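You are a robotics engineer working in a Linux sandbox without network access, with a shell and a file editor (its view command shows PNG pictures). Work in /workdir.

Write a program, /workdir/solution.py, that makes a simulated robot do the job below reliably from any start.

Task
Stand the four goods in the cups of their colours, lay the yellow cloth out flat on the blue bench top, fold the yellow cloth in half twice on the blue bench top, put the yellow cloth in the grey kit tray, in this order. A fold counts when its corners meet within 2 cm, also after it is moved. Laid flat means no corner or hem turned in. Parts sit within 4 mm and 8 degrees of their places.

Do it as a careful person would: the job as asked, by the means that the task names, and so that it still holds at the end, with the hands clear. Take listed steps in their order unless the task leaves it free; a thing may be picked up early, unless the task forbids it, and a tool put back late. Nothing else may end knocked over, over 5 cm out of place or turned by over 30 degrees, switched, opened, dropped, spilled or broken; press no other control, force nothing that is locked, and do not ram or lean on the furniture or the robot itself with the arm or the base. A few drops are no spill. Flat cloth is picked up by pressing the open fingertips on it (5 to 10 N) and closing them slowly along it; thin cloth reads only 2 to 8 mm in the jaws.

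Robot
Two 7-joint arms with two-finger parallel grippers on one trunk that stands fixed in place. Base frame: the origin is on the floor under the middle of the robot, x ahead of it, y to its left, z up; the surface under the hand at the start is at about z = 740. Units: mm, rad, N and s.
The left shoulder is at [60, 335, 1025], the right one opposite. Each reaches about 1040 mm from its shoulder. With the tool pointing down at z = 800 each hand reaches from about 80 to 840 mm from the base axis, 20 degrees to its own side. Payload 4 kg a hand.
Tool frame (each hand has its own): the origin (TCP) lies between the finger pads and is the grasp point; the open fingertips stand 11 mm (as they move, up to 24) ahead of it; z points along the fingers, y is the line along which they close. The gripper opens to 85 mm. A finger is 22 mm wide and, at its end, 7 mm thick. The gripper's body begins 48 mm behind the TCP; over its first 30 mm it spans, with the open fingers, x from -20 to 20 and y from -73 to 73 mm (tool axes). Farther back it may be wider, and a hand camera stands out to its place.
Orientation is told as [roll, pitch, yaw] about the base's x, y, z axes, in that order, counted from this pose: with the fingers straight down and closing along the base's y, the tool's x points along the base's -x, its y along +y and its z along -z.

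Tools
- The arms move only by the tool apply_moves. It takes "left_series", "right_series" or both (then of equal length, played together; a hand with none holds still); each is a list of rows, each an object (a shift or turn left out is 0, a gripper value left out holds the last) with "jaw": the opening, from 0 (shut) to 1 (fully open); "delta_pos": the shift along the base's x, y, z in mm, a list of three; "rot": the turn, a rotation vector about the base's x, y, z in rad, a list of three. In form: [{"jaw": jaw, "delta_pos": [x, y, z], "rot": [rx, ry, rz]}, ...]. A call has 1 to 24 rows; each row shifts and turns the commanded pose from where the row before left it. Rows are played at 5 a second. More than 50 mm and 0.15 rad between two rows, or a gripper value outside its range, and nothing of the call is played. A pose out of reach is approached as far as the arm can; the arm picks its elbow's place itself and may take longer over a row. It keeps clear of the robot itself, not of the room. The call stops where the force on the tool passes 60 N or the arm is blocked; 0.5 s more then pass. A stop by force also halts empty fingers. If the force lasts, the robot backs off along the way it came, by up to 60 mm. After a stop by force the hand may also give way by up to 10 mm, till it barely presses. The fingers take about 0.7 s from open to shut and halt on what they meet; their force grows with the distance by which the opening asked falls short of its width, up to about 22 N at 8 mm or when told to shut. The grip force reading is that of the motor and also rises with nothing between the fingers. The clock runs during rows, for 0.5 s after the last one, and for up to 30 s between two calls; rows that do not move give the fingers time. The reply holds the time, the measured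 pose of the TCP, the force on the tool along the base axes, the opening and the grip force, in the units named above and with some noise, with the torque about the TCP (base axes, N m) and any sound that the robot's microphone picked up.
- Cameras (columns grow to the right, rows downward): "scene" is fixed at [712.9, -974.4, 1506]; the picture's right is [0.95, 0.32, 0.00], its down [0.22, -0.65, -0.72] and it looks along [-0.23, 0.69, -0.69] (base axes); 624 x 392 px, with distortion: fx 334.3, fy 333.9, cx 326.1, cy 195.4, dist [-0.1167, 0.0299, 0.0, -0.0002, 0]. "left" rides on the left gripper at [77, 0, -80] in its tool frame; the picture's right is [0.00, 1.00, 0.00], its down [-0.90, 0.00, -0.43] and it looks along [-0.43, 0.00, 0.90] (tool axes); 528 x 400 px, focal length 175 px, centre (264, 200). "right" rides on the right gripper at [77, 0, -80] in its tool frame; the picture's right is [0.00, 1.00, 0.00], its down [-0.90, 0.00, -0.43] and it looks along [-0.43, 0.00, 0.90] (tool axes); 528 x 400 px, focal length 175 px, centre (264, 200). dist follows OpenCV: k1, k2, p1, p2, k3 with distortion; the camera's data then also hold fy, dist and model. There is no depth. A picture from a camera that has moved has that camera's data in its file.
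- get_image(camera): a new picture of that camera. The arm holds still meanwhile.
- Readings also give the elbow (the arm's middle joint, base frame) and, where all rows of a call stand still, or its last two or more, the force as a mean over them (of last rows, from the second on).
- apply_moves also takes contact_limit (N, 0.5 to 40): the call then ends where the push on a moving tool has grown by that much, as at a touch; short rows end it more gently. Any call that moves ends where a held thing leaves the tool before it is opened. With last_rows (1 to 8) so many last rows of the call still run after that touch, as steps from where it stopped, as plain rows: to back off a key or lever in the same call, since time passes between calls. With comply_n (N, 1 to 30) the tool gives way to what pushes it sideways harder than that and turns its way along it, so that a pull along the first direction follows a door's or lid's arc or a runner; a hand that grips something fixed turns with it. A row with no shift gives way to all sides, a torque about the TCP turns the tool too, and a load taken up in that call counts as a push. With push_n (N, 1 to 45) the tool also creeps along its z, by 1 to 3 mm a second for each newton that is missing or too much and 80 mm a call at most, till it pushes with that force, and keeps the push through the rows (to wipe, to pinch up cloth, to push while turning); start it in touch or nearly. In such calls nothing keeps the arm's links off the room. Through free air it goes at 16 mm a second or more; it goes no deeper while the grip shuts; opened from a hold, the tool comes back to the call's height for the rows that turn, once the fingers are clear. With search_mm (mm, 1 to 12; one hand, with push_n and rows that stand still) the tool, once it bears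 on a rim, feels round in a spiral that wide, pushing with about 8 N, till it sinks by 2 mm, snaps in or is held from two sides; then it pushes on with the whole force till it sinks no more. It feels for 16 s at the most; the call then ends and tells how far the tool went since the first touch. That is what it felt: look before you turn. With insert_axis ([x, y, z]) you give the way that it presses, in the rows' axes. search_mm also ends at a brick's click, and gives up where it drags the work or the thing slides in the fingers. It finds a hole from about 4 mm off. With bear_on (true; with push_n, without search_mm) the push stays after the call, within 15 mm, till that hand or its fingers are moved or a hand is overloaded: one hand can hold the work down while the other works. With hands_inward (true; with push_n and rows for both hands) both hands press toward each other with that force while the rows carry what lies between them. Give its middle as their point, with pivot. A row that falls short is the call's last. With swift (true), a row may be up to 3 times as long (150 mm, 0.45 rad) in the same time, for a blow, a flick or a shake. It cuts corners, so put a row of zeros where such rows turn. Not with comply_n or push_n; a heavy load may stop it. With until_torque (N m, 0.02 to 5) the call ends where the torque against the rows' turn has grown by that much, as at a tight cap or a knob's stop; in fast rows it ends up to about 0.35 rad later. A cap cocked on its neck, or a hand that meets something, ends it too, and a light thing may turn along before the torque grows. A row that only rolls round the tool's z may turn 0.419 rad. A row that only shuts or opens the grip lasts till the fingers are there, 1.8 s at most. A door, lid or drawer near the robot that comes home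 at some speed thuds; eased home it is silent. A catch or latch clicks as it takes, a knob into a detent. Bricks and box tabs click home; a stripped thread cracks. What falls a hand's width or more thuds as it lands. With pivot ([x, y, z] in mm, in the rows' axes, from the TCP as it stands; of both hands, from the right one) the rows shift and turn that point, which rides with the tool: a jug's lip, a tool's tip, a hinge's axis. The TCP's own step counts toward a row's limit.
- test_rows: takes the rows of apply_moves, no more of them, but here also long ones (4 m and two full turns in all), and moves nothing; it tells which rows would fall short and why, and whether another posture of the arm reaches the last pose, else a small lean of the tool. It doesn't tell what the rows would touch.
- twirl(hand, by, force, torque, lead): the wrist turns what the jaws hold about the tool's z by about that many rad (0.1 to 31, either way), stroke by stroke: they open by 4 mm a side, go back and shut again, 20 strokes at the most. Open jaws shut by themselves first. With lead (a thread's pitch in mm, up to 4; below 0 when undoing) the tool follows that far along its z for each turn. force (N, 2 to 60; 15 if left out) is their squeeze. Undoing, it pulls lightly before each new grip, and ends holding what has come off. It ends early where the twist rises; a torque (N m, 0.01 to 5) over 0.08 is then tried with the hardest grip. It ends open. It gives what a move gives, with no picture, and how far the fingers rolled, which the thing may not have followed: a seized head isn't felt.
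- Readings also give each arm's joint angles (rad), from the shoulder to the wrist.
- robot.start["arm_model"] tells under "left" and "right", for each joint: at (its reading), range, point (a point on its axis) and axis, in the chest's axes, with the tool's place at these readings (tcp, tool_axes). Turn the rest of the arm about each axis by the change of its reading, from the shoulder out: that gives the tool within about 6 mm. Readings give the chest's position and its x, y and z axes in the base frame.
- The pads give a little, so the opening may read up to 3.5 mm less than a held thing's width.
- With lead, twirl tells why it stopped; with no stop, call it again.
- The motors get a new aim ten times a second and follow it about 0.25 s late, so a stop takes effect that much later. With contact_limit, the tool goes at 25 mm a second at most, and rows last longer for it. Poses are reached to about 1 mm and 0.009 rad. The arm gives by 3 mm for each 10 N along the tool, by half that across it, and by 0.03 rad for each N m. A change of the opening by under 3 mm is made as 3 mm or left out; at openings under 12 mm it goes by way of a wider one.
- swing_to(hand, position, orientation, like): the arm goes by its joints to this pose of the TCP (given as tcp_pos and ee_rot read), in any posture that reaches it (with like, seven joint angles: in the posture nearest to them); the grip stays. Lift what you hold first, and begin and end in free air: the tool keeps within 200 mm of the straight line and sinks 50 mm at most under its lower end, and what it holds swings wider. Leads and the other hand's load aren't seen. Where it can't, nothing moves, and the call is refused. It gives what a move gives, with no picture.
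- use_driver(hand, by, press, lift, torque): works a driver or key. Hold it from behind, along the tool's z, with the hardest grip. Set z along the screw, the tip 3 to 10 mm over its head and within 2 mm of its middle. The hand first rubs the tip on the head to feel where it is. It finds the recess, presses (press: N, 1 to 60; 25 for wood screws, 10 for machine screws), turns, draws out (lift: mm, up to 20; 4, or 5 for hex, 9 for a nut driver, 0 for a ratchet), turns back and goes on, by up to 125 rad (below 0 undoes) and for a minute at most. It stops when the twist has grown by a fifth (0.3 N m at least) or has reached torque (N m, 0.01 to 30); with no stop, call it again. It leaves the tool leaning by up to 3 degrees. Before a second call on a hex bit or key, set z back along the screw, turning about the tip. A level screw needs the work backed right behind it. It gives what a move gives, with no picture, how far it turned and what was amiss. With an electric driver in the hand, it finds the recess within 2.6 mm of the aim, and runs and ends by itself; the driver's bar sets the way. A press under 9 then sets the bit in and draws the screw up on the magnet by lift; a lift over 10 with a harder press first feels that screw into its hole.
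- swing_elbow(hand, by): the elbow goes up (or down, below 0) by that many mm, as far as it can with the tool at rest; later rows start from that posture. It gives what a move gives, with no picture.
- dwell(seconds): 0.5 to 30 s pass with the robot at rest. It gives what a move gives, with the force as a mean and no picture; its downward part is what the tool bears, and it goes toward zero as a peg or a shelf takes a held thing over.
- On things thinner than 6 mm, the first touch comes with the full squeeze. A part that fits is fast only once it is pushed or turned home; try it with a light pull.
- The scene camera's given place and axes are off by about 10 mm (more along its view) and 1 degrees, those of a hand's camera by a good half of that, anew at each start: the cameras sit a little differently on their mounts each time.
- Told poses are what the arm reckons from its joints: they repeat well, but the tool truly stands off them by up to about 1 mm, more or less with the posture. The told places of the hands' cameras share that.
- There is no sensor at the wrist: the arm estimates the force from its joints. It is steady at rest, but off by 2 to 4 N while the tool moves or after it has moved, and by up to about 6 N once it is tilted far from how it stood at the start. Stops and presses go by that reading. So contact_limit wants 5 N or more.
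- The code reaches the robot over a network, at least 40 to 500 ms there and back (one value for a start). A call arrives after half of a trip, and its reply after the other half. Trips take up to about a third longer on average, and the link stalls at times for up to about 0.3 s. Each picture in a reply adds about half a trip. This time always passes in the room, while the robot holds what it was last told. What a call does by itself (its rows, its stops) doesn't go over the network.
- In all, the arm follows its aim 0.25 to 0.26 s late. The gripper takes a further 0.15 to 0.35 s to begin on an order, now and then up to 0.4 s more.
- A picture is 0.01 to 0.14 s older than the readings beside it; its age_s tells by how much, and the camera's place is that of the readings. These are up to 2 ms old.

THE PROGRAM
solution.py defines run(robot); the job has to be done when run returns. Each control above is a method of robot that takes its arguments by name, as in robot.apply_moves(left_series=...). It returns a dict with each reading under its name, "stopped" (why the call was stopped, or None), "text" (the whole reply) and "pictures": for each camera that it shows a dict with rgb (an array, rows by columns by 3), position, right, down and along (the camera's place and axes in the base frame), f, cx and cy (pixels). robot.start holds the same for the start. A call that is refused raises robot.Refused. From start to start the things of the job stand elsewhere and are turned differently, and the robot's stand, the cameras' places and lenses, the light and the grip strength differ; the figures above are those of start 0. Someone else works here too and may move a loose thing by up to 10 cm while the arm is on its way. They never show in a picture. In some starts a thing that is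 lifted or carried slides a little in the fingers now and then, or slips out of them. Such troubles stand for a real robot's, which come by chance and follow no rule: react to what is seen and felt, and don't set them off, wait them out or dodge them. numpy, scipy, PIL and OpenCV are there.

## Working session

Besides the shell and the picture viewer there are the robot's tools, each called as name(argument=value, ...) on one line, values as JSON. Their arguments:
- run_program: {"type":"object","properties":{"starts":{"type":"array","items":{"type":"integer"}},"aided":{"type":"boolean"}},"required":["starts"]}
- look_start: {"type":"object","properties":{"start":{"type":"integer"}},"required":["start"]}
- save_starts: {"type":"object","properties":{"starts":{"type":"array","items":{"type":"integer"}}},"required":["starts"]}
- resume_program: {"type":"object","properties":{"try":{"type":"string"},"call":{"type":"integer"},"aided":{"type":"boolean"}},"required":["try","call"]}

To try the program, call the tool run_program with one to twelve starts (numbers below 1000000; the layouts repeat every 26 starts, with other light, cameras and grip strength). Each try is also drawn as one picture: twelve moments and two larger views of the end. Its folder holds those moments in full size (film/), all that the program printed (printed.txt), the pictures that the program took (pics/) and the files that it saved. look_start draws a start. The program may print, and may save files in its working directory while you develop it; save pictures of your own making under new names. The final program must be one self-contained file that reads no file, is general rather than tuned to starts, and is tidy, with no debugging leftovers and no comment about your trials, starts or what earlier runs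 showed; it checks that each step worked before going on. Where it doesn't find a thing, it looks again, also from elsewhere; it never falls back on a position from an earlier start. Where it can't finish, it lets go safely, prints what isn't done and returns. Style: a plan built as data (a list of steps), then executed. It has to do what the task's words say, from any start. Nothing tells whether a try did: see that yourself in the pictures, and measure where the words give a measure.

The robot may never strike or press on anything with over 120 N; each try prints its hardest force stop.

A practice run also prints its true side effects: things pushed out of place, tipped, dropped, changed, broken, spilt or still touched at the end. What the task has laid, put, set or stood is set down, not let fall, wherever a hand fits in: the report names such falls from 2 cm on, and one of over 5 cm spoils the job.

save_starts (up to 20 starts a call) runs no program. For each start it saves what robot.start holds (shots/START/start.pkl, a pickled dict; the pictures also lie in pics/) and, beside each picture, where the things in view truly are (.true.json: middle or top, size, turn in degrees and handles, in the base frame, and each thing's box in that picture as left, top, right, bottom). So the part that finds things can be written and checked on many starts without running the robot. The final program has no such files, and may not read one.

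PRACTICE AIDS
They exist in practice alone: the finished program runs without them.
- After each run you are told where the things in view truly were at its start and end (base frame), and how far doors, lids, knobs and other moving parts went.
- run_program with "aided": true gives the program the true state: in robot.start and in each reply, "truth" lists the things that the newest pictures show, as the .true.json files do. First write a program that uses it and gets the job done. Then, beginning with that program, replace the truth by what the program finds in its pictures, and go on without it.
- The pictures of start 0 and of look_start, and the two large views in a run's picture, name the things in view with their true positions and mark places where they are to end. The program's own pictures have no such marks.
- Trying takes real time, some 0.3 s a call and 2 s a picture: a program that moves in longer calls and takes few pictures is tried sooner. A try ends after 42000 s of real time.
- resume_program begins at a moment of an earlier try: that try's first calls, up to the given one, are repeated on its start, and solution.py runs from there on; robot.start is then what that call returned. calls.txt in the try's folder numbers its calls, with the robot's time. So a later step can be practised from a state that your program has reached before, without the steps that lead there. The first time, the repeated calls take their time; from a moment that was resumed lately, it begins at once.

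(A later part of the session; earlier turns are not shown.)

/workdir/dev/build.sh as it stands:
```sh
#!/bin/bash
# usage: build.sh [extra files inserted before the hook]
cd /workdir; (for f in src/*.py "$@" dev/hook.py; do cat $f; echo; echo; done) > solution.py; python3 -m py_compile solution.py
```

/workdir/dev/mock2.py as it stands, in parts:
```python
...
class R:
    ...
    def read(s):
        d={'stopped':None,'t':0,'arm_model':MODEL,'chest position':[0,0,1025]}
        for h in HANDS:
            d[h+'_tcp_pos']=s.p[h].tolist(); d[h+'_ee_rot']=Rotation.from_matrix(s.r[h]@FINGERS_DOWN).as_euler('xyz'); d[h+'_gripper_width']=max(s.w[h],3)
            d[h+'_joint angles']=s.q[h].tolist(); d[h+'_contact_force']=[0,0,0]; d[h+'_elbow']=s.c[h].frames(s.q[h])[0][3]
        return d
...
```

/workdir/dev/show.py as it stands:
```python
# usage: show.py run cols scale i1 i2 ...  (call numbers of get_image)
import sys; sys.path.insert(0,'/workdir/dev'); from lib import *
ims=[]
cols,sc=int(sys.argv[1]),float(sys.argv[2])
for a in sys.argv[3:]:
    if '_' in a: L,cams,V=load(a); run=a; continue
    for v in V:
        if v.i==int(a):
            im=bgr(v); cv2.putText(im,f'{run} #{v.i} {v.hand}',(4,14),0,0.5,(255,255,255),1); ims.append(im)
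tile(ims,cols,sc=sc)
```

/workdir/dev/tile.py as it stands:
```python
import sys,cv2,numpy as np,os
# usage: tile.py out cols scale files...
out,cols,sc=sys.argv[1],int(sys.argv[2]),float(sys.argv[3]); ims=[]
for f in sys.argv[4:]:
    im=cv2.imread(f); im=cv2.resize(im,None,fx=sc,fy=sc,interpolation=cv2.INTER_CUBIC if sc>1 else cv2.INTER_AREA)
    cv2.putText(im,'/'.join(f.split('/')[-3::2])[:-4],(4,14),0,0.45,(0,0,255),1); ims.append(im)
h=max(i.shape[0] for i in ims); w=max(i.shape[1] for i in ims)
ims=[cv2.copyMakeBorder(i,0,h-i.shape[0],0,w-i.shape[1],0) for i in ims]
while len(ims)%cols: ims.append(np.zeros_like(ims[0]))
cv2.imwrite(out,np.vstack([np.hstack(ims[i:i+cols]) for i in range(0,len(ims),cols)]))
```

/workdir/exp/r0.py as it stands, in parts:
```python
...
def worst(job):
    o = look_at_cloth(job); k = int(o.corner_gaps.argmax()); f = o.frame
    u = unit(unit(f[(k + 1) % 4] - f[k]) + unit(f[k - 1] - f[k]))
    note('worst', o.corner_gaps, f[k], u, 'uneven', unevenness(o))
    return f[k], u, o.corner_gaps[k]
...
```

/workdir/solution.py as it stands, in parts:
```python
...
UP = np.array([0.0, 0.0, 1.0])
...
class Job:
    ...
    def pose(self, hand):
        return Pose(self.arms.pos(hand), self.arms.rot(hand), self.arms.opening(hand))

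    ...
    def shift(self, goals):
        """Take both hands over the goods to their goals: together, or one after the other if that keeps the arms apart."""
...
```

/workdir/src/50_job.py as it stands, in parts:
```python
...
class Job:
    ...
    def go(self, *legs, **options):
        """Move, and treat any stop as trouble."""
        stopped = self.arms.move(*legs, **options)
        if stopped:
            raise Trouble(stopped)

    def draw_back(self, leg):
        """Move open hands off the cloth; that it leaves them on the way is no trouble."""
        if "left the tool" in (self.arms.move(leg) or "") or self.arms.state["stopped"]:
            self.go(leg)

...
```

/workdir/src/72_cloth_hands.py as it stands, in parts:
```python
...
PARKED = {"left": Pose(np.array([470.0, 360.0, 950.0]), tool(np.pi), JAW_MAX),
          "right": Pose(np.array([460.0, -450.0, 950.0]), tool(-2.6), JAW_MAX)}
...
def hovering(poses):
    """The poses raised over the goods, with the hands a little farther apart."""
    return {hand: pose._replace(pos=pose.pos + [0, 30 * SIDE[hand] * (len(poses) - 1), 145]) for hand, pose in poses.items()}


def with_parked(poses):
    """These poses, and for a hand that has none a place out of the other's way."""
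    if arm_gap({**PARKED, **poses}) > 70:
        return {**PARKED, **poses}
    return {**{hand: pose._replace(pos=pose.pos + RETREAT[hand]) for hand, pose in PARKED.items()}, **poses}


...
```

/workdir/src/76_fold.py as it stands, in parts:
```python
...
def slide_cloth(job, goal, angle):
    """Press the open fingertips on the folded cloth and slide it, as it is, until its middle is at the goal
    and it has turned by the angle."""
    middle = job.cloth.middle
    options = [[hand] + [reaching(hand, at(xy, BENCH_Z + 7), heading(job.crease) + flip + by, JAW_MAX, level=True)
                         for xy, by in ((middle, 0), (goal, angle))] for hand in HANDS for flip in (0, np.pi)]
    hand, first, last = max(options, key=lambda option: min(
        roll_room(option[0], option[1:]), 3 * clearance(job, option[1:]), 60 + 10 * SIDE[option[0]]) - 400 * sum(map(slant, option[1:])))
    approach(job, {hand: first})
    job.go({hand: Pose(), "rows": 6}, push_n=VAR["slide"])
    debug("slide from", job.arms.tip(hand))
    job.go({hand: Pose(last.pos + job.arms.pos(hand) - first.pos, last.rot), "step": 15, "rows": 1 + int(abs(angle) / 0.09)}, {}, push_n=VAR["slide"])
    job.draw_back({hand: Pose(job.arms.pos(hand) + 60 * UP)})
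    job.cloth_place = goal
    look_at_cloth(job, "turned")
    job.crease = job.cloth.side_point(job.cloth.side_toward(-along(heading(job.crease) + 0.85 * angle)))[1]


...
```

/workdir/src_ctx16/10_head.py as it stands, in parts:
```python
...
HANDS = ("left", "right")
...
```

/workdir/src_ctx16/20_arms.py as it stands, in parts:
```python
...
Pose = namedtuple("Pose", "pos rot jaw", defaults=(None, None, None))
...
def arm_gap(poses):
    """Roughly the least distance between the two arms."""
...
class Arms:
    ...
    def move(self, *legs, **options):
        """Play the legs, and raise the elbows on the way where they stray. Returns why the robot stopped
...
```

```bash
cd /workdir && cat src/72_cloth_hands.py; cat dev/mock2.py; cat exp/dbg.py; cat dev/vg.sh; cat exp/g2.py
```

```text
# ---------------------------------------------------------------- handling the cloth

# The fingers close across the yaw, from the opening, while the hand shifts by the level vector draw.
# The hand leans away from the other one by the splay.
Grip = namedtuple("Grip", "xy yaw opening draw splay", defaults=(np.zeros(2), 0.0))
# A place on the hands' way: the middle between them, their height, the heading from the right hand to the left one,
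# and how many mm a row they go there.
Stop = namedtuple("Stop", "middle height heading step", defaults=(25,))


class Lay(namedtuple("Lay", "stops direction over_edge")):
    """The way on which hanging cloth is laid down, the direction in which it is pulled at the end,
    and whether it is drawn over the bench's edge."""

    @property
    def end(self):
        return self.stops[-1].middle

    @property
    def heading(self):
        return self.stops[-1].heading


STAND_FRONT = 160.0    # the robot's own stand reaches this far ahead
PUSH = 7.0             # newtons with which the fingertips press on the cloth

PARKED = {"left": Pose(np.array([470.0, 360.0, 950.0]), tool(np.pi), JAW_MAX),
          "right": Pose(np.array([460.0, -450.0, 950.0]), tool(-2.6), JAW_MAX)}
RETREAT = {"left": np.array([-170.0, 10.0, 50.0]), "right": np.array([-100.0, -260.0, 30.0])}


def reaching(hand, tip, yaw, jaw=0.0, splay=np.zeros(2), level=False):
    """The pose with the fingertips at tip, leant from or toward the shoulder as far as the arm requires;
    if level, only in the way that keeps both fingertips at one height."""
    outward = unit((tip - SHOULDER[hand])[:2]) if posture(hand, tip, FINGERS_DOWN).span > 450 else along(np.pi)
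    if level:
        outward = along(yaw) * np.copysign(1.0, along(yaw) @ outward)
    poses = []
    for lean in np.arange(0.0, 0.6 if level else 1.2, 0.04):
        rot = tool(yaw, 0.0, splay + lean * outward)
        pose = Pose(tip - rot[:, 2] * fingertip(jaw), rot, jaw)
        arm = posture(hand, pose.pos, rot)
        slack = min(714 - arm.span, arm.span - 290, 200 * (1.88 - arm.bend), 200 * (arm.bend - 0.33))
        if slack > 0:
            return pose
        poses.append((slack - 20 * lean, pose))
    return max(poses, key=lambda option: option[0])[1]


def slant(pose):
    return float(np.arccos(np.clip(-pose.rot[2, 2], -1, 1)))


def overhead(xy, distance):
    """A pose from which the left hand's camera sees what lies round xy, clear of its own fingers."""
    outward = xy - SHOULDER["left"][:2]
    xy = xy + max(380 - norm(outward), 0) * unit(outward)
    for lean in np.arange(0.0, 0.7, 0.05):
        rot = tool(np.pi, 0.0, lean * unit(outward))
        pose = Pose(at(xy, BENCH_Z) - rot @ np.array([77 - 0.1 * distance, 0, distance - 80]), rot, JAW_MAX)
        if ease("left", pose.pos, rot) > 0:
            break
    return pose


def look_at_cloth(job, label="seen"):
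    """Find the whole outline of the cloth, first where it is expected and then along the bench."""
    job.unwind()
    bench, xy, outline = job.bench, job.cloth_place, None
    places = [np.array([(bench.near + bench.far) / 2 - 60, bench.left - y]) for y in (300, 550, 750)]
    for distance in (420, 460, 500, 500, 500, 500):
        xy = np.clip(xy, [300, -200], [720, bench.left - 200])
        job.shift(with_parked({"left": overhead(xy, distance)}))
        outline, whole = trace_cloth(job.look("left"))
        if whole or not outline and not places:
            break
        xy = outline.middle if outline else places.pop(0)
    if not outline:
        raise Trouble("the cloth was not found")
    job.cloth, job.cloth_place = outline, outline.middle
    debug_tell(job, label, job.cloth)


def cloth_room(job, points):
    """How far points lie inside the part of the bench where the hands can work on the cloth."""
    cups = np.array([job.tray.cup(colour) for colour in CUPS])
    to_cups = np.linalg.norm(points[..., None, :] - cups, axis=-1).min(-1)
    return np.min([(job.bench.margins(points) - [20, 60, 12, 130]).min(-1), job.tray.distance(points) - 40, to_cups - 95], 0)


def clearance(job, poses):
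    """How far the hands in these poses stay from the tray, the goods and the walls, less a margin."""
    points = job.obstacles()
    return min(min(hand_gap(pose, points[np.linalg.norm(points - pose.pos, axis=1) < 220]), job.wall_gap(pose) - 10) - 8
               for pose in poses)


def plan_landings(job, angles, span, width, length, travels, signs=(1, -1), wish=None):
    """Lays with these headings that have room on the bench, those that are easiest to reach first. They pull the
    cloth along while lowering it, at first so gently that the bench draws its lower edge back. The function wish
    adds costs for the places where they might end."""
    bench = job.bench
    ends = np.stack(np.meshgrid(np.arange(max(bench.near, 255), bench.far, 10.0), np.arange(-200, 420, 10.0)), -1).reshape(-1, 2)
    border = np.array([(a, b) for a in np.linspace(0, 1, 6) for b in np.linspace(-0.5, 0.5, 5) if a in (0, 1) or abs(b) == 0.5])
    options = []
    for angle, sign, travel in itertools.product(angles, signs, travels):
        line, direction = along(angle), sign * across(along(angle))
        # The cloth's lower edge first touches the bench some way after the start.
        swept = ends[:, None] + (15 - border[:, :1] * (0.9 * travel + 15)) * direction + border[:, 1:] * width * line
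        cost = 4 * np.maximum(-cloth_room(job, swept).min(1), 0) + 0.6 * (max(travels) - travel) + 100 * abs(angle - angles[0])
        for hand, (back, most) in itertools.product(HANDS, ((0, 690), (0.8 * travel, 760), (travel, 820))):
            tips = ends - back * direction + SIDE[hand] * span / 2 * line
            distance = np.linalg.norm(tips - SHOULDER[hand][:2], axis=1)
            cost += (0.5 * np.maximum(distance - most, 0) + 0.03 * distance) * (1 if span else 0.3)
            cost += 0.5 * np.maximum(400 - distance, 0) + 2 * np.maximum(260 - tips[:, 0], 0)
            cost += 4 * np.maximum(138 - bench.margins(tips)[:, 1], 0)
        if wish:
            cost += wish(ends, direction)
        knee = 0.7 * length
        bend = min(1.15 * knee, 0.62 * travel)
        way = [(travel, length + 15, 40), (bend, knee, 25), ((bend + 25) / 2, knee / 2 + 14, 25), (25, 25, 25), (0, 11, 15)]
        stops = [Stop(ends[cost.argmin()] - back * direction, height, angle, step) for back, height, step in way]
        options.append((cost.min(), Lay(stops, direction, False)))
    return [lay for _, lay in sorted(options, key=lambda option: option[0])]


def plan_drags(job, width, length, margins):
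    """Lays that lower the cloth in front of the bench and draw it up over the edge, which keeps it taut all the way,
    until it lies a margin inside."""
    near, lays = job.bench.near, []
    drop = near - min(50.0, (near - STAND_FRONT) / 2)
    swept = np.array([(x, y) for x in np.linspace(near + 20, near + length + 30, 10) for y in (-width / 2, width / 2)])
    lanes = [y for y in np.arange(0.0, 400, 10) if cloth_room(job, swept + [0, y]).min() > -10]
    for y, margin in itertools.product(lanes[:7:6], margins):
        end = near + length + margin
        way = [(drop, length + 15, 40), (drop, length - 50, 25), (near - 5, 30, 30), (end - 15, 16, 20), (end, 11, 20)]
        lays.append(Lay([Stop(np.array([x, y]), height, np.pi / 2, step) for x, height, step in way], along(0.0), True))
    return lays


class Hold:
    """Grips for one hand or both, and the poses in which the hands carry the cloth by them."""

    def __init__(self, grips):
        self.grips, self.slack = grips, 0.0
        tips = {hand: grip.xy + grip.draw for hand, grip in grips.items()}
        line = tips["left"] - tips["right"] if len(grips) == 2 else np.zeros(2)
        self.middle, self.span = np.mean(list(tips.values()), 0), norm(line)
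        self.heading = np.pi / 2 + wrap(heading(line) - np.pi / 2)

    def poses(self, stop, wider=0.0):
        reach = (self.span + self.slack + wider) / 2 * along(stop.heading)
        return {hand: reaching(hand, at(stop.middle + SIDE[hand] * reach, BENCH_Z + stop.height),
                               grip.yaw + stop.heading - self.heading, 0.0,
                               -SIDE[hand] * grip.splay * along(stop.heading), level=stop.height < 28)
                for hand, grip in self.grips.items()}

    def leg(self, stop, wider=0.0):
        return {**self.poses(stop, wider), "step": stop.step}

    def open_poses(self, height):
        return {hand: reaching(hand, at(grip.xy, BENCH_Z + height), grip.yaw, grip.opening,
                               -SIDE[hand] * grip.splay * along(self.heading), level=True)
                for hand, grip in self.grips.items()}

    def comfort(self, job, lay):
        """How well the arms can take these grips and make the lay with them; below 0 they cannot."""
        first, taken = lay.stops[0], self.open_poses(5)
        aloft = [self.poses(Stop((self.middle + first.middle) / 2, 150, (self.heading + first.heading) / 2)),
                 self.poses(first._replace(height=200))]
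        low = [self.poses(stop) for stop in lay.stops if stop.height <= 30]
        comforts = [ease(hand, pose.pos, pose.rot) for poses in [taken] + low for hand, pose in poses.items()]
        comforts += [3 * clearance(job, poses.values()) for poses in (taken, aloft[1], low[0], low[-1])]
        comforts += [roll_room(hand, [poses[hand] for poses in [taken] + aloft + low]) for hand in self.grips]
        if len(self.grips) == 2:
            others = [hovering(taken), self.poses(Stop(self.middle, 60, self.heading))]
            comforts += [2 * arm_gap(poses) for poses in [taken, low[0], low[-1]] + aloft + others]
        return min(comforts) + 0.02 * np.minimum(comforts, 150).mean()


def best_hold(job, grips, lays_for):
    """Share two grips out to the hands, or give one to the left, and turn each hand the way that suits it best.
    Returns the hold, the first of its lays that the arms can make, and their comfort."""
    options = []
    for order in itertools.permutations(grips):
        hold = Hold(dict(zip(HANDS, order)))
        if abs(hold.heading - np.pi / 2) > 1.9:
            continue
        turned = [Hold({hand: grip._replace(yaw=grip.yaw + flip) for hand, grip, flip in zip(HANDS, order, flips)})
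                  for flips in itertools.product((0, np.pi), repeat=len(grips))]
        for lay in lays_for(hold)[:8]:
            options.append(max(((each, lay, each.comfort(job, lay)) for each in turned), key=lambda option: option[2]))
            if options[-1][2] > 0:
                break
    return max(options, key=lambda option: (option[2] > 0 and option[1].over_edge, option[2]))


def holding(job):
    return [hand for hand in HANDS if 0.7 < job.arms.opening(hand) < 18]


def hovering(poses):
    """The poses raised over the goods, with the hands a little farther apart."""
    return {hand: pose._replace(pos=pose.pos + [0, 30 * SIDE[hand] * (len(poses) - 1), 145]) for hand, pose in poses.items()}


def with_parked(poses):
    """These poses, and for a hand that has none a place out of the other's way."""
    if arm_gap({**PARKED, **poses}) > 70:
        return {**PARKED, **poses}
    return {**{hand: pose._replace(pos=pose.pos + RETREAT[hand]) for hand, pose in PARKED.items()}, **poses}


def approach(job, poses):
    """Bring the hands from above to just over these poses, and park a hand that has none."""
    job.shift({**with_parked(poses), **hovering(poses)})
    job.go({hand: pose._replace(pos=pose.pos + 40 * UP) for hand, pose in poses.items()},
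           {**{hand: pose._replace(pos=pose.pos + 11 * np.sin(slant(pose)) * UP) for hand, pose in poses.items()}, "step": 15})


def pinch(job, hold):
    """Press the open fingertips on the cloth and close them along it. Returns whether all grips took;
    if not, the hands let go."""
    arms, grips = job.arms, hold.grips
    approach(job, hold.open_poses(5 + (TRAY_FLOOR_Z - BENCH_Z) * (job.tray.distance(hold.middle) < 0)))
    rows = int(np.ceil(max(grip.opening for grip in grips.values()) / 13))
    if arms.move(*({hand: Pose(arms.pos(hand) + share * at(grip.draw, 0.0), None, (1 - share) * grip.opening)
                    for hand, grip in grips.items()} for share in np.minimum(np.arange(rows + 3) / rows, 1)), push_n=PUSH):
        arms.move({**{hand: Pose(jaw=0.0) for hand in grips}, "rows": 4}, push_n=PUSH)
    debug("pinched", [arms.opening(hand) for hand in grips], [round(arms.tip(hand)[2]) for hand in grips])
    if set(holding(job)) == set(grips):
        return True
    open_hands(job, {hand: -at(grip.draw, 0.0)[:2] for hand, grip in grips.items()}, 50.0)
    return False


def hang_and_lay(job, hold, lay):
    """Lift the cloth until it hangs free, and lay it down."""
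    first = lay.stops[0]
    legs = [hold.leg(Stop(hold.middle, 27, hold.heading), -hold.slack)]
    for share in np.linspace(0, 1, 5)[1:]:
        stop = Stop(hold.middle + share ** 2 * (first.middle - hold.middle), 50 + (first.height - 50) * min(1.5 * share, 1),
                    hold.heading + share * (first.heading - hold.heading), first.step)
        legs.append(hold.leg(stop, (share - 1) * hold.slack))
    job.overhang = lay.over_edge
    for part in (legs + [{"rows": 4}], map(hold.leg, lay.stops[1:])):
        job.go(*part)
        if set(holding(job)) != set(hold.grips):
            raise Trouble("the cloth slipped out of the fingers")
    job.overhang = False


def open_hands(job, shifts, opening):
    """Open the fingers while the hands shift by their level vectors, and lift them off."""
    here = {hand: job.arms.pos(hand) for hand in shifts}
    legs = [{hand: Pose(here[hand] + share * at(shift, 0.0), None, share * opening) for hand, shift in shifts.items()}
            for share in (1 / 3, 2 / 3, 1, 1)]
    job.go(*legs)
    job.draw_back({**{hand: Pose(here[hand] + at(1.3 * shift, 70.0)) for hand, shift in shifts.items()}, "step": 24})


def free_hands(job):
    """Set down whatever cloth the hands still hold, where the bench is clear, and open them."""
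    hands = holding(job)
    empty = [hand for hand in HANDS if hand not in hands]
    if empty:
        job.arms.move({hand: Pose(jaw=45.0) for hand in empty}, {}, {hand: job.rise(hand)[hand] for hand in empty})
    if hands:
        job.arms.move({"left": Pose(), **{hand: PARKED[hand] for hand in empty}})
        hold = Hold({hand: Grip(job.arms.tip(hand)[:2], yaw_of(job.arms.rot(hand)), 0.0, splay=0.15) for hand in hands})
        height = max(job.arms.tip(hands[0])[2] - BENCH_Z, 250.0 * job.overhang)
        if height > 70:
            lay = plan_landings(job, [np.pi / 2], 200, 300, height, [300], [1])[0]
            job.arms.move(*(hold.leg(stop._replace(heading=hold.heading)) for stop in [Stop(hold.middle, height, 0.0)] + lay.stops))
        open_hands(job, {hand: np.zeros(2) for hand in hands}, 45.0)
    job.overhang = False
    job.unwind()
# kinematic dry run of the cloth stage with scripted outlines: catches code errors, reports reach and arm gaps
import sys,os; os.chdir('/tmp'); src=open('/workdir/solution.py').read(); exec(compile(src,'solution.py','exec'))
def poly(P):
    P=np.array(P,float); return Outline(np.concatenate([np.linspace(a,b,60,endpoint=False) for a,b in zip(P,np.roll(P,-1,0))]))
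def rect(c,d,l,w): return poly([c+d*a*l/2+across(d)*b*w/2 for a,b in ((-1,-1),(1,-1),(1,1),(-1,1))])
import pickle; MODEL=pickle.load(open('/workdir/dev/ik.pkl','rb'))[0]
class R:
    class Refused(Exception): pass
    def __init__(s):
        s.c={h:Chain(MODEL[h],[0,0,1025]) for h in HANDS}; s.q={h:s.c[h].at.copy() for h in HANDS}; s.swings=0
        s.p={h:s.c[h].tcp+[0,0,1025] for h in HANDS}; s.r={h:np.array(MODEL[h]['tool_axes']).T for h in HANDS}; s.w={h:85.0 for h in HANDS}; s.start=s.read(); s.worst={}; s.rows=0
    def read(s):
        d={'stopped':None,'t':0,'arm_model':MODEL,'chest position':[0,0,1025]}
        for h in HANDS:
            d[h+'_tcp_pos']=s.p[h].tolist(); d[h+'_ee_rot']=Rotation.from_matrix(s.r[h]@FINGERS_DOWN).as_euler('xyz'); d[h+'_gripper_width']=max(s.w[h],3)
            d[h+'_joint angles']=s.q[h].tolist(); d[h+'_contact_force']=[0,0,0]; d[h+'_elbow']=s.c[h].frames(s.q[h])[0][3]
        return d
    def settle(s,h):
        c=s.c[h]; Q=np.eye(3)
        for own in turn(c.axes*(s.q[h]-c.at)[:,None]): Q=Q@own
        Q=Q@np.array(MODEL[h]['tool_axes']).T; s.q[h]=c.after(s.q[h],dict(delta_pos=s.p[h]-c.frames(s.q[h])[2],rot=Rotation.from_matrix(s.r[h]@Q.T).as_rotvec()))
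    def swing_elbow(s,hand,by):
        c=s.c[hand]; s.swings+=1
        for _ in range(200):
            P,A,t=c.frames(s.q[hand]); n=np.linalg.svd(np.c_[np.cross(A,t-P)/1000,A].T)[2][-1]*0.03
            z=[c.frames(s.q[hand]+k*n)[0][3][2] for k in (0,1,-1)]; k=np.argmax(z)
            if k==0: break
            s.q[hand]=s.q[hand]+n*(0,1,-1)[k]
        s.settle(hand); return s.read()
    def apply_moves(s,**k):
        n=len(k.get('left_series') or k['right_series']); assert n<=24
        for i in range(n):
            s.rows+=1
            for h in HANDS:
                if h+'_series' in k:
                    row=k[h+'_series'][i]; assert norm(row['delta_pos'])<=50 and norm(row['rot'])<=0.15
                    s.p[h]=s.p[h]+row['delta_pos']; s.r[h]=turn(row['rot'])@s.r[h]; s.w[h]=row.get('jaw',s.w[h]/85)*85
                    s.q[h]=s.c[h].after(s.q[h],row); s.settle(h)
                a=posture(h,s.p[h],s.r[h]); q=s.q[h]; lim=np.minimum(q-s.c[h].ranges[:,0],s.c[h].ranges[:,1]-q)
                for key,v in (('span',735-a.span),('j%d'%(lim.argmin()+1),100*lim.min()+8),('q2',100*q[1]+12),('q6',100*q[5]-10),('wall',job.bench.left-s.c[h].frames(q)[0][3][1]-55),('low',hand_corners(Pose(s.p[h],s.r[h],s.w[h]))[:,2].min()-740)): s.worst[h[0]+key]=min(s.worst.get(h[0]+key,999),v)
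            s.worst['gap']=min(s.worst.get('gap',999),arm_gap({h:Pose(s.p[h],s.r[h]) for h in HANDS}))
        return s.read()

def report(label):
    print(' ',label,{k:round(float(v)) for k,v in rob.worst.items() if v<(-8 if k[1:]=='low' else 0 if k[1:]=='span' else 15)} or '',f'sw{rob.swings}',end=''); rob.worst.clear(); rob.swings=0
def debug(*a): pass
def note(*a): pass
def debug_tell(*a): pass
def debug_look(job,h,label):
    report(label)
    if os.environ.get('Q'): print(rob.q['right'].round(2))
C={}
_slide=slide_cloth
def slide_cloth(job,goal,angle):
    C['c']=goal; C['d']=along(heading(C['d'])+angle/1.1); _slide(job,goal,angle)
def trace_cloth(view,level=0): return rect(C['c'],C['d'],157,C['l']),True
_leave=leave_corner
def leave_corner(job,rise):
    _leave(job,rise)
    if rise<10: a=-across(C['d']); C.update(c=C['c']+79*a,d=-a,l=157)
    else: C.update(c=job.tray.point(CLOTH_BAY,0),d=along(job.tray.yaw))
def find_tray(job): job.look_from('right',viewpoint('right',job.tray.point(53,0),1000,facing('right',job.tray.point(53,0),0.3),0.1))
Job.look=lambda s,h:None
for b,t in sorted(set(pickle.load(open('/workdir/dev/layouts.pkl','rb')))):
    rob=R(); job=Job.__new__(Job); job.robot=rob; job.arms=Arms(rob); job.bench=Bench(*b); job.arms.side_wall=b[3]
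    job.goods={}; job.seated=set(GOODS); job.lost=set(); job.load=None; job.overhang=False; set_tray(job,Tray(*t))
    C.update(c=np.array([b[0]+95,max(t[1]+108+190,0) if t[2]==0 else 230.]),d=along(0.0),l=315); job.crease=C['d']; job.cloth_place=C['c']
    print(int(b[0]),int(b[3]),end=''); look_at_cloth(job); rob.worst.clear(); rob.swings=0
    try: fold_again(job); report('F'); stow_cloth(job); job.shift(PARKED); report('S')
    except Trouble as e: print('TROUBLE',e,end='')
    print()
# ======== dev helpers for the cloth stage
import os
_LIMIT = 1800
VAR = dict(slide=6.0, bitel=19.0, w=50.0, deep=15.0, slack=1.0, splay=0.45, flop=25.0, tray=0.6, tilt=0.4, pics=False)
def truth(job):
    for e in _LOG[::-1]:
        for t in e[1].get('truth') or []:
            if 'own_corners' in t: return t
def debug_tell(job, label, outline=None):
    t = truth(job)
    if not t: note(label, 'call', len(_LOG) - 1); return
    c = np.array(t['own_corners'])
    d = [norm(c[k] - c[(k + 1) % 4]) for k in range(4)] + [norm(c[0] - c[2]), norm(c[1] - c[3])]
    note(label, 'call', len(_LOG) - 1, c.astype(int).tolist(), np.round(d).astype(int).tolist(), 'open', t['lies_open'], 'top', t['top_z'], 'err %.0f/%.0f' % (max(d), max(norm((a - b)[:2]) for a in c for b in c)))
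def debug_look(job, hands, label):
    t = truth(job); a = job.arms
    if t:
        c = np.array(t['own_corners']); c = c[np.argsort(c[:, 2])]
        note('res', label, 'call', len(_LOG), 'rel', (c - a.tip('right')).round().astype(int).tolist(), 'jaws', a.opening('right'), a.opening('left'), 'tip', a.tip('right').round(), 'F', a.force('right').round())
    if VAR['pics']:
        for h in hands.split(): job.look(h)
def debug_corner(job, k, gap):
    note('corner', len(_LOG) - 1, k, gap)
def debug_hold(hold, lay, kind='fold'):
    note('hold', len(_LOG) - 1, {h: [*np.round(g.xy, 1).tolist(), round(float(g.yaw), 2), g.opening] for h, g in hold.grips.items()}, 'span', hold.span, 'lay', lay.end, lay.direction, round(norm(lay.end - lay.stops[0].middle)), kind, 'slack', hold.slack, 'drag' if lay.over_edge else 'land')
def debug_stroke(poses, push=0):
    note('stroke', [[(p.pos + p.rot[:, 2] * fingertip(0.0))[:2].round().astype(int).tolist() for p in path] for path in poses.values()], 'comfort', 0, [round(slant(p[0]), 2) for p in poses.values()])
def soft_goods(job):
    try: stand_goods(job)
    except Trouble as t: note('goods failed', t); free_carrier(job)
PLAN[1] = PLAN[1]._replace(action=soft_goods)
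#!/bin/bash
cd /workdir; echo "V = {**dict(place=[550.0, 0.0], crease=[0.0, -1.0], pics=True, fold=True), **dict($1)}" > exp/var.py; dev/build.sh exp/dbg.py exp/state.py exp/var.py exp/g2.py $2
VAR.update(V)
_EXTRA = dict(cloth_place=np.array(V['place']), missed_folds=0, crease=np.array(V['crease']), load=None, upset=set(), overhang=False)
def experiment(job):
    look_at_cloth(job); job.crease = job.cloth.side_point(job.cloth.side_toward(-job.crease))[1]
    if V['fold']: fold_again(job)
    stow_cloth(job)
PLAN[:] = [Step('exp', experiment, free_hands, 0, 1)]
```

```bash
cd /workdir && python3 - <<'E'
import re
s=open('dev/mock2.py').read()
if 'GP' not in s:
    s=s.replace("            s.worst['gap']=min(","            g=arm_gap({h:Pose(s.p[h],s.r[h]) for h in HANDS})\n            if g<s.worst.get('gap',999): s.GP=(s.p['left'].round(),s.p['right'].round())\n            s.worst['gap']=min(")
    s=s.replace("f'sw{rob.swings}',end='')","f'sw{rob.swings}',rob.GP if rob.worst.get('gap',99)<15 else '',end='')")
    open('dev/mock2.py','w').write(s)
E
dev/build.sh exp/dbg.py; python3 dev/mock2.py 2>&1 | sed 's/array//g' | cut -c1-420
```

```text
216 544  taken {'lq2': 1, 'rlow': -22, 'gap': -14} sw2 (([470., 360., 950.]), ([388., 246., 852.]))  down  sw2   down  sw0   F  sw0   taken {'lq2': 2, 'rlow': -22, 'gap': -47} sw2 (([ 300.,  370., 1000.]), ([275., 258., 886.]))  hanging {'rq2': 5, 'rq6': 12} sw1   down {'rq2': 8} sw0   S  sw0 
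216 544  taken {'lq2': 1, 'rlow': -22, 'gap': -8} sw0 (([470., 360., 950.]), ([388., 236., 852.]))  down {'rj5': 14} sw1   down  sw0   F  sw2   taken {'lq2': 3, 'rlow': -22, 'gap': -47} sw2 (([ 300.,  370., 1000.]), ([275., 258., 886.]))  hanging {'rq6': 12} sw1   down  sw0   S  sw0 
266 494  taken {'rlow': -22} sw1   down  sw2   down  sw0   F  sw1   taken {'lq2': 2, 'rlow': -22, 'gap': -3} sw2 (([ 300.,  370., 1000.]), ([325., 218., 886.]))  hanging  sw0   down  sw0   S  sw0 
266 544  taken {'rlow': -22} sw1   down  sw2   down  sw0   F  sw1   taken {'lq2': 1, 'rlow': -22, 'gap': -3} sw2 (([ 300.,  370., 1000.]), ([325., 218., 886.]))  hanging {'rq6': 0} sw1   down  sw0   S  sw0 
316 494  taken {'rlow': -22} sw2   down  sw1   down  sw0   F  sw1   taken {'rlow': -22} sw2   hanging  sw0   down  sw0   S  sw0 
316 544  taken {'rlow': -22} sw2   down  sw1   down  sw0   F  sw1   taken {'rlow': -22} sw2   hanging  sw0   down  sw0   S  sw0 
316 644  taken {'rlow': -22} sw0   down  sw2   down  sw0   F  sw0   taken {'rlow': -22} sw2   hanging  sw1   down  sw0   S  sw0 
366 494  taken {'rlow': -22} sw2   down  sw1   down  sw0   F  sw0   taken {'rlow': -22} sw2   hanging  sw0   down  sw0   S  sw0 
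366 544  taken {'rlow': -22} sw2   down  sw1   down  sw0   F  sw0   taken {'rlow': -22} sw2   hanging  sw0   down  sw0   S  sw0 
366 594  taken {'rlow': -22} sw2   down  sw1   down  sw0   F  sw1   taken {'rlow': -22} sw2   hanging  sw0   down  sw0   S  sw0 
416 494  taken {'rlow': -22} sw2   down  sw1   down  sw0   F  sw0   taken {'rlow': -22} sw1   hanging  sw0   down  sw0   S  sw0 
416 544  taken {'rlow': -22} sw2   down  sw1   down  sw0   F  sw0   taken {'rlow': -22} sw1   hanging  sw0   down  sw0   S  sw0 
416 644  taken {'rlow': -22} sw2   down  sw1   down  sw0   F  sw0   taken {'rlow': -22} sw2   hanging  sw0   down  sw0   S  sw0 
```

```bash
cd /workdir && grep -n "RETREAT\|with_parked" src/*.py && python3 - <<'E'
p='src/72_cloth_hands.py'; s=open(p).read()
s=s.replace('''RETREAT = {"left": np.array([-170.0, 10.0, 50.0]), "right": np.array([-100.0, -260.0, 30.0])}''',
'''RETREATS = {"left": [(0, 0, 0), (-170, 10, 50), (130, 10, 200)], "right": [(0, 0, 0), (-100, -260, 30)]}''')
old=s[s.index('def with_parked'):s.index('def approach')]
new='''def with_parked(poses):
    """These poses, and for a hand that has none a place out of the other's way."""
    options = [{hand: PARKED[hand]._replace(pos=PARKED[hand].pos + retreat), **poses} for hand in HANDS if hand not in poses
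               for retreat in RETREATS[hand]]
    return max(options, key=lambda both: min(arm_gap(both), arm_gap({**both, **hovering(poses)}), 70), default=poses)


'''
s=s.replace(old,new); open(p,'w').write(s)
p='src/50_job.py'; s=open(p).read()
s=s.replace('''        if "left the tool" in (self.arms.move(leg) or "") or self.arms.state["stopped"]:
            self.go(leg)''','''        if self.arms.move(leg):
            self.go(leg)''')
open(p,'w').write(s)
E
dev/build.sh exp/dbg.py; python3 dev/mock2.py 2>&1 | sed 's/array//g' | cut -c1-420 | head -5
```

```text
src/72_cloth_hands.py:29:RETREAT = {"left": np.array([-170.0, 10.0, 50.0]), "right": np.array([-100.0, -260.0, 30.0])}
src/72_cloth_hands.py:73:        job.shift(with_parked({"left": overhead(xy, distance)}))
src/72_cloth_hands.py:207:def with_parked(poses):
src/72_cloth_hands.py:211:    return {**{hand: pose._replace(pos=pose.pos + RETREAT[hand]) for hand, pose in PARKED.items()}, **poses}
src/72_cloth_hands.py:216:    job.shift({**with_parked(poses), **hovering(poses)})
src/73_smooth.py:125:    job.shift(with_parked({"left": overhead(xy, 240)}))
216 544  taken {'rlow': -22} sw2   down  sw2   down  sw0   F  sw0   taken {'rlow': -22} sw2   hanging {'rq2': 5, 'rq6': 12} sw1   down {'rq2': 8} sw0   S  sw0 
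216 544  taken {'rlow': -22, 'gap': -8} sw0 (([470., 360., 950.]), ([388., 236., 852.]))  down {'rj5': 14} sw1   down  sw0   F  sw2   taken {'rlow': -22} sw2   hanging {'rq6': 12} sw1   down  sw0   S  sw0 
266 494  taken {'rlow': -22} sw1   down  sw2   down  sw0   F  sw1   taken {'lq2': 2, 'rlow': -22} sw2   hanging  sw0   down  sw0   S  sw0 
266 544  taken {'rlow': -22} sw1   down  sw2   down  sw0   F  sw1   taken {'lq2': 1, 'rlow': -22} sw2   hanging {'rq6': 0} sw1   down  sw0   S  sw0 
316 494  taken {'rlow': -22} sw2   down  sw1   down  sw0   F  sw1   taken {'rlow': -22} sw2   hanging  sw0   down  sw0   S  sw0 
```

```bash
cd /workdir && python3 - <<'E'
p='src/72_cloth_hands.py'; s=open(p).read()
old=s[s.index('def with_parked'):s.index('    job.go({hand: pose._replace(pos=pose.pos + 40 * UP)')]
new='''def with_parked(poses, *later):
    """These poses, and for a hand that has none a place out of the other's way, also at its later poses."""
    def gap(parked):
        return min(70.0, *(arm_gap({**parked, **each}) for low in (poses, *later) for each in (low, hovering(low))))

    places = [{hand: PARKED[hand]._replace(pos=PARKED[hand].pos + retreat)}
              for hand in HANDS if hand not in poses for retreat in RETREATS[hand]]
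    return {**max(places, key=gap, default={}), **poses}


def approach(job, poses, *later):
    """Bring the hands from above to just over these poses, and park a hand that has none."""
    job.shift({**with_parked(poses, *later), **hovering(poses)})
'''
s=s.replace(old,new); open(p,'w').write(s)
p='src/76_fold.py'; s=open(p).read()
s=s.replace("approach(job, {hand: first})","approach(job, {hand: first}, {hand: last})")
open(p,'w').write(s)
E
dev/build.sh exp/dbg.py; python3 dev/mock2.py 2>&1 | sed 's/array//g' | cut -c1-420 | head -5; dev/vg.sh ""; tail -5 solution.py
```

```text
216 544  taken {'rlow': -22} sw2   down  sw2   down  sw0   F  sw0   taken {'rlow': -22} sw2   hanging {'rq2': 5, 'rq6': 12} sw1   down {'rq2': 8} sw0   S  sw0 
216 544  taken {'rlow': -22} sw0   down {'rj5': 14} sw1   down  sw0   F  sw1   taken {'rlow': -22} sw2   hanging {'rq6': 12} sw1   down  sw0   S  sw0 
266 494  taken {'rlow': -22} sw1   down  sw2   down  sw0   F  sw1   taken {'rlow': -22} sw2   hanging  sw0   down  sw0   S  sw0 
266 544  taken {'rlow': -22} sw1   down  sw2   down  sw0   F  sw1   taken {'rlow': -22} sw2   hanging {'rq6': 0} sw1   down  sw0   S  sw0 
316 494  taken {'rlow': -22} sw2   down  sw1   down  sw0   F  sw1   taken {'rlow': -22} sw2   hanging  sw0   down  sw0   S  sw0 
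        _pk.dump(_LOG, open('log.pkl', 'wb'))
        j = _JOBS[0]
        _pk.dump(dict(cams={h: vars(c) for h, c in j.cameras.items()}, bench=tuple(j.bench), tray=tuple(j.tray)), open('job.pkl', 'wb'))
```

resume_program(try="055_start106", call=225, aided=true)

```text
start 106: the program ran to its end; ended at 620 s after 95 calls; force stops 0; side effects: none; picture: runs/076_start106/film.png
truly, at the start (base frame, mm): teal spray bottle middle [706.0, -3.0, 794.0], turned -160.0 degrees; orange keyboard brush middle [465.0, -101.0, 779.0], turned 68.0 degrees; red air blower middle [715.0, -242.0, 796.0], turned 25.0 degrees; purple swab tube middle [556.0, -35.0, 786.0], turned 19.0 degrees; yellow cloth middle [611.0, 158.0, 766.0], its own corners [[584.0, 125.0, 741.0], [682.0, 102.0, 741.0], [579.0, 91.0, 774.0], [604.0, 272.0, 742.0]], 19% lying open; blue bench top top [605.0, -5.0, 740.0], turned -90.0 degrees; grey kit tray top [479.0, -295.0, 744.0], turned -90.0 degrees; grey kit tray middle [515.0, -295.0, 755.0], turned -90.0 degrees
truly, at the end (base frame, mm): teal spray bottle middle [622.0, -216.0, 798.0], turned 25.0 degrees; orange keyboard brush middle [622.0, -267.0, 783.0], turned 45.0 degrees; red air blower middle [622.0, -320.0, 800.0], turned -146.0 degrees; purple swab tube middle [621.0, -376.0, 790.0], turned -22.0 degrees; yellow cloth middle [481.0, -303.0, 749.0], its own corners [[410.0, -368.0, 757.0], [408.0, -368.0, 750.0], [396.0, -375.0, 746.0], [412.0, -367.0, 745.0]], 27% lying open; blue bench top top [605.0, -5.0, 740.0], turned -90.0 degrees; grey kit tray top [479.0, -295.0, 744.0], turned -90.0 degrees; grey kit tray middle [515.0, -295.0, 755.0], turned -90.0 degrees
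```

```bash
cd /workdir && grep "^## " runs/076_start106/dbg.txt | cut -c1-260; cat runs/076_start106/printed.txt | tail -5
```

```text
## state of 055_start106 [0]
## seen call 2 [[709, 77, 743], [706, 76, 750], [396, 67, 742], [397, 66, 741]] [8, 310, 2, 312, 313, 309] open 0.50 top 750.00 err 313/313
## turned call 9 [[427, 290, 743], [427, 285, 749], [429, -27, 743], [429, -26, 741]] [8, 312, 2, 316, 317, 311] open 0.48 top 763.00 err 317/317
## turned call 18 [[315, 117, 743], [320, 116, 748], [618, 27, 743], [618, 27, 741]] [7, 311, 2, 316, 316, 311] open 0.48 top 764.00 err 316/316
## turned call 25 [[291, 107, 741], [296, 106, 748], [597, 25, 743], [597, 25, 741]] [9, 312, 2, 317, 317, 312] open 0.48 top 763.00 err 317/317
## res taken call 33 rel [[297, -86, -1], [297, -87, 1], [-5, -4, 4], [0, -7, 7]] jaws 2.00 2.00 tip [299. 111. 742.] F [-1.  3. -1.]
## res down call 39 rel [[1, -22, -13], [1, -22, -11], [5, -7, 4], [-6, -6, 6]] jaws 2.00 2.40 tip [591.  45. 754.] F [-3.  5. -2.]
## res down call 43 rel [[0, -20, -13], [0, -21, -11], [5, -8, 4], [-6, -7, 6]] jaws 2.00 36.40 tip [591.  43. 754.] F [-3.  2. -2.]
## folded call 53 [[595, 34, 751], [586, 32, 753], [591, 22, 743], [591, 23, 741]] [9, 15, 2, 15, 15, 16] open 0.27 top 759.00 err 16/13
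## turned call 65 [[323, 107, 753], [322, 113, 751], [312, 112, 743], [313, 111, 741]] [6, 13, 2, 16, 16, 14] open 0.27 top 757.00 err 16/12
## turned call 72 [[295, 96, 753], [293, 102, 750], [286, 99, 731], [292, 99, 722]] [7, 20, 11, 31, 24, 28] open 0.27 top 757.00 err 31/9
## turned call 79 [[292, 97, 751], [290, 103, 749], [285, 100, 727], [293, 100, 717]] [7, 23, 13, 34, 25, 32] open 0.26 top 755.00 err 34/8
## res taken call 83 rel [[-2, -1, -1], [-16, -15, 11], [-5, -17, 14], [-2, -21, 19]] jaws 4.10 85.20 tip [299. 115. 743.] F [-2.  2.  3.]
## res hanging call 86 rel [[-1, -1, -1], [3, -7, 20], [-8, -10, 20], [7, -7, 24]] jaws 4.10 85.20 tip [ 567. -196.  998.] F [-1.  1. -1.]
## res down call 89 rel [[0, -1, 0], [-11, -14, 15], [-1, -12, 19], [2, -14, 24]] jaws 4.10 85.20 tip [ 413. -349.  754.] F [-2.  2. -2.]
## stowed call 95 [[410, -368, 757], [408, -368, 750], [396, -375, 746], [412, -367, 745]] [7, 14, 18, 12, 19, 6] open 0.27 top 766.00 err 19/18
## Done: exp.
```

View /workdir/runs/076_start106/film.png

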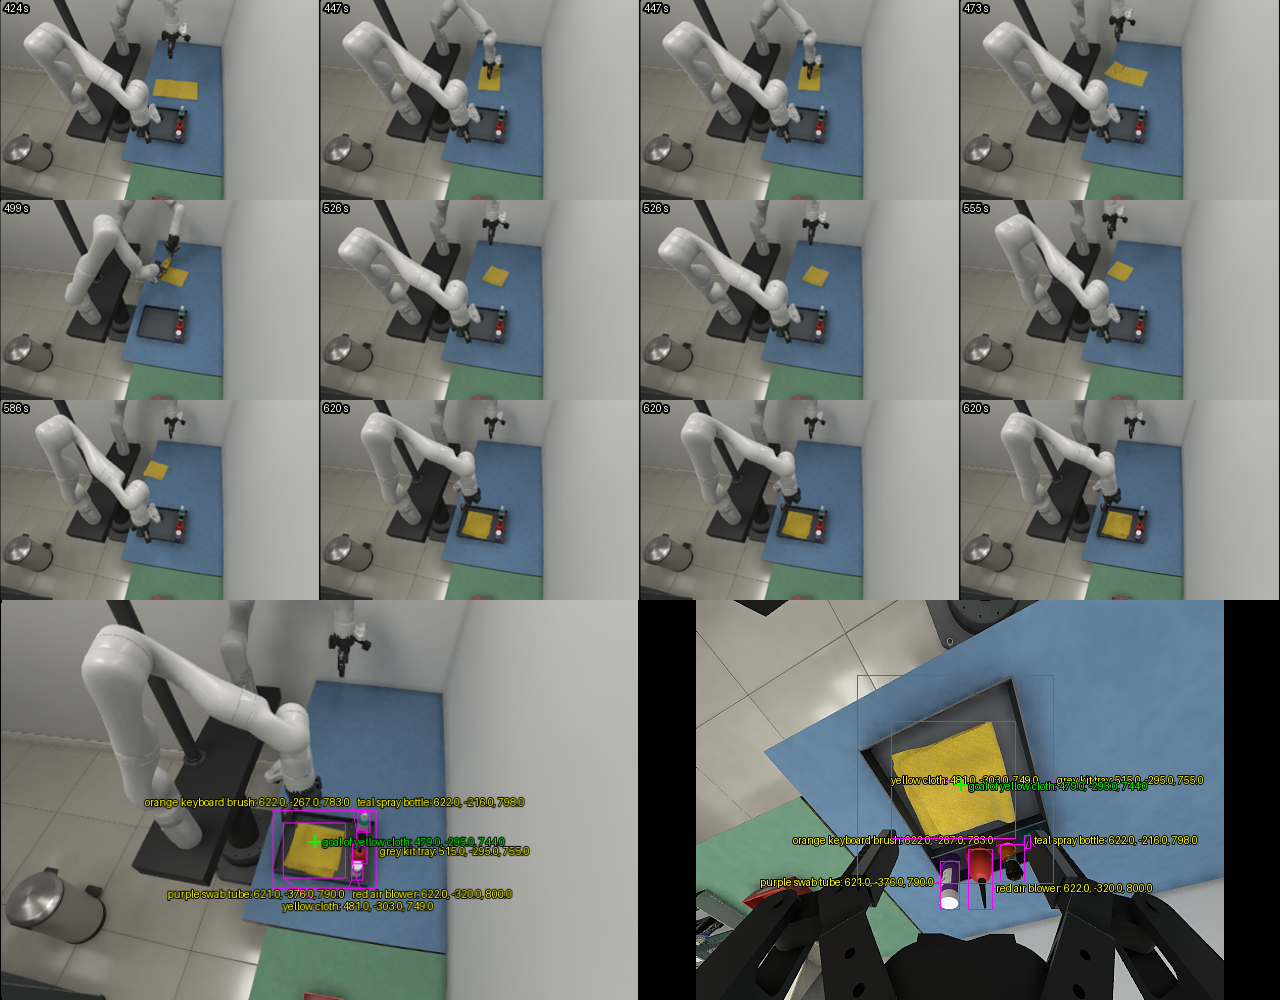

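```bash
cd /workdir && grep "present\|slide from\|size?\|stow comfort" runs/076_start106/dbg.txt | cut -c1-200; ls runs/076_start106/pics | tr '\n' ' '; python3 dev/show.py 3 1.0 076_start106 25 53 72 79 83 89
```

```text
    present 2.85 [-426.09   20.07] 13.00
    slide from [555.3   -3.58 742.17]
    present 1.26 [-131.33 -192.2 ] 13.00
    slide from [495.95 129.1  742.18]
    present -0.03 [-28.41  -5.51] 13.00
    slide from [489.83 136.31 742.08]
    present -0.05 [-2.91  5.72] 13.00
    size? 0.26 [158.01 166.79 157.33 159.67] [ 3.05  3.31 10.04  1.91] 6.33
    present -1.53 [-310.17   78.32] 13.00
    slide from [540.26 121.   743.37]
    present 0.13 [-30.37 -11.15] 13.00
    slide from [414.94 153.86 743.57]
    present -0.01 [-4.68  3.03] 13.00
    slide from [379.43 154.74 743.37]
    present -0.02 [-3.97  2.71] 13.00
    stow comfort 14.97
    size? 0.26 [162.74 165.32 157.1  159.88] [ 3.78 11.44  1.3   4.31] 12.86
268_left.json 268_left.png 270_left.json 270_left.png 277_left.json 277_left.png 287_left.json 287_left.png 295_left.json 295_left.png 303_right.json 303_right.png 310_left.json 310_left.png 314_right.json 314_right.png 325_left.json 325_left.png 330_right.json 330_right.png 338_left.json 338_left.png 345_left.json 345_left.png 352_left.json 352_left.png 357_right.json 357_right.png 360_right.json 360_right.png 361_left.json 361_left.png 363_right.json 363_right.png 370_right.json 370_right.png 
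```

```bash
cd /workdir && cat dev/show.py | head -20; python3 dev/tile.py view/a.png 3 1.0 runs/076_start106/pics/{295_left,325_left,352_left,357_right,360_right,363_right}.png
```

```text
# usage: show.py run cols scale i1 i2 ...  (call numbers of get_image)
import sys; sys.path.insert(0,'/workdir/dev'); from lib import *
ims=[]
cols,sc=int(sys.argv[1]),float(sys.argv[2])
for a in sys.argv[3:]:
    if '_' in a: L,cams,V=load(a); run=a; continue
    for v in V:
        if v.i==int(a):
            im=bgr(v); cv2.putText(im,f'{run} #{v.i} {v.hand}',(4,14),0,0.5,(255,255,255),1); ims.append(im)
tile(ims,cols,sc=sc)
```

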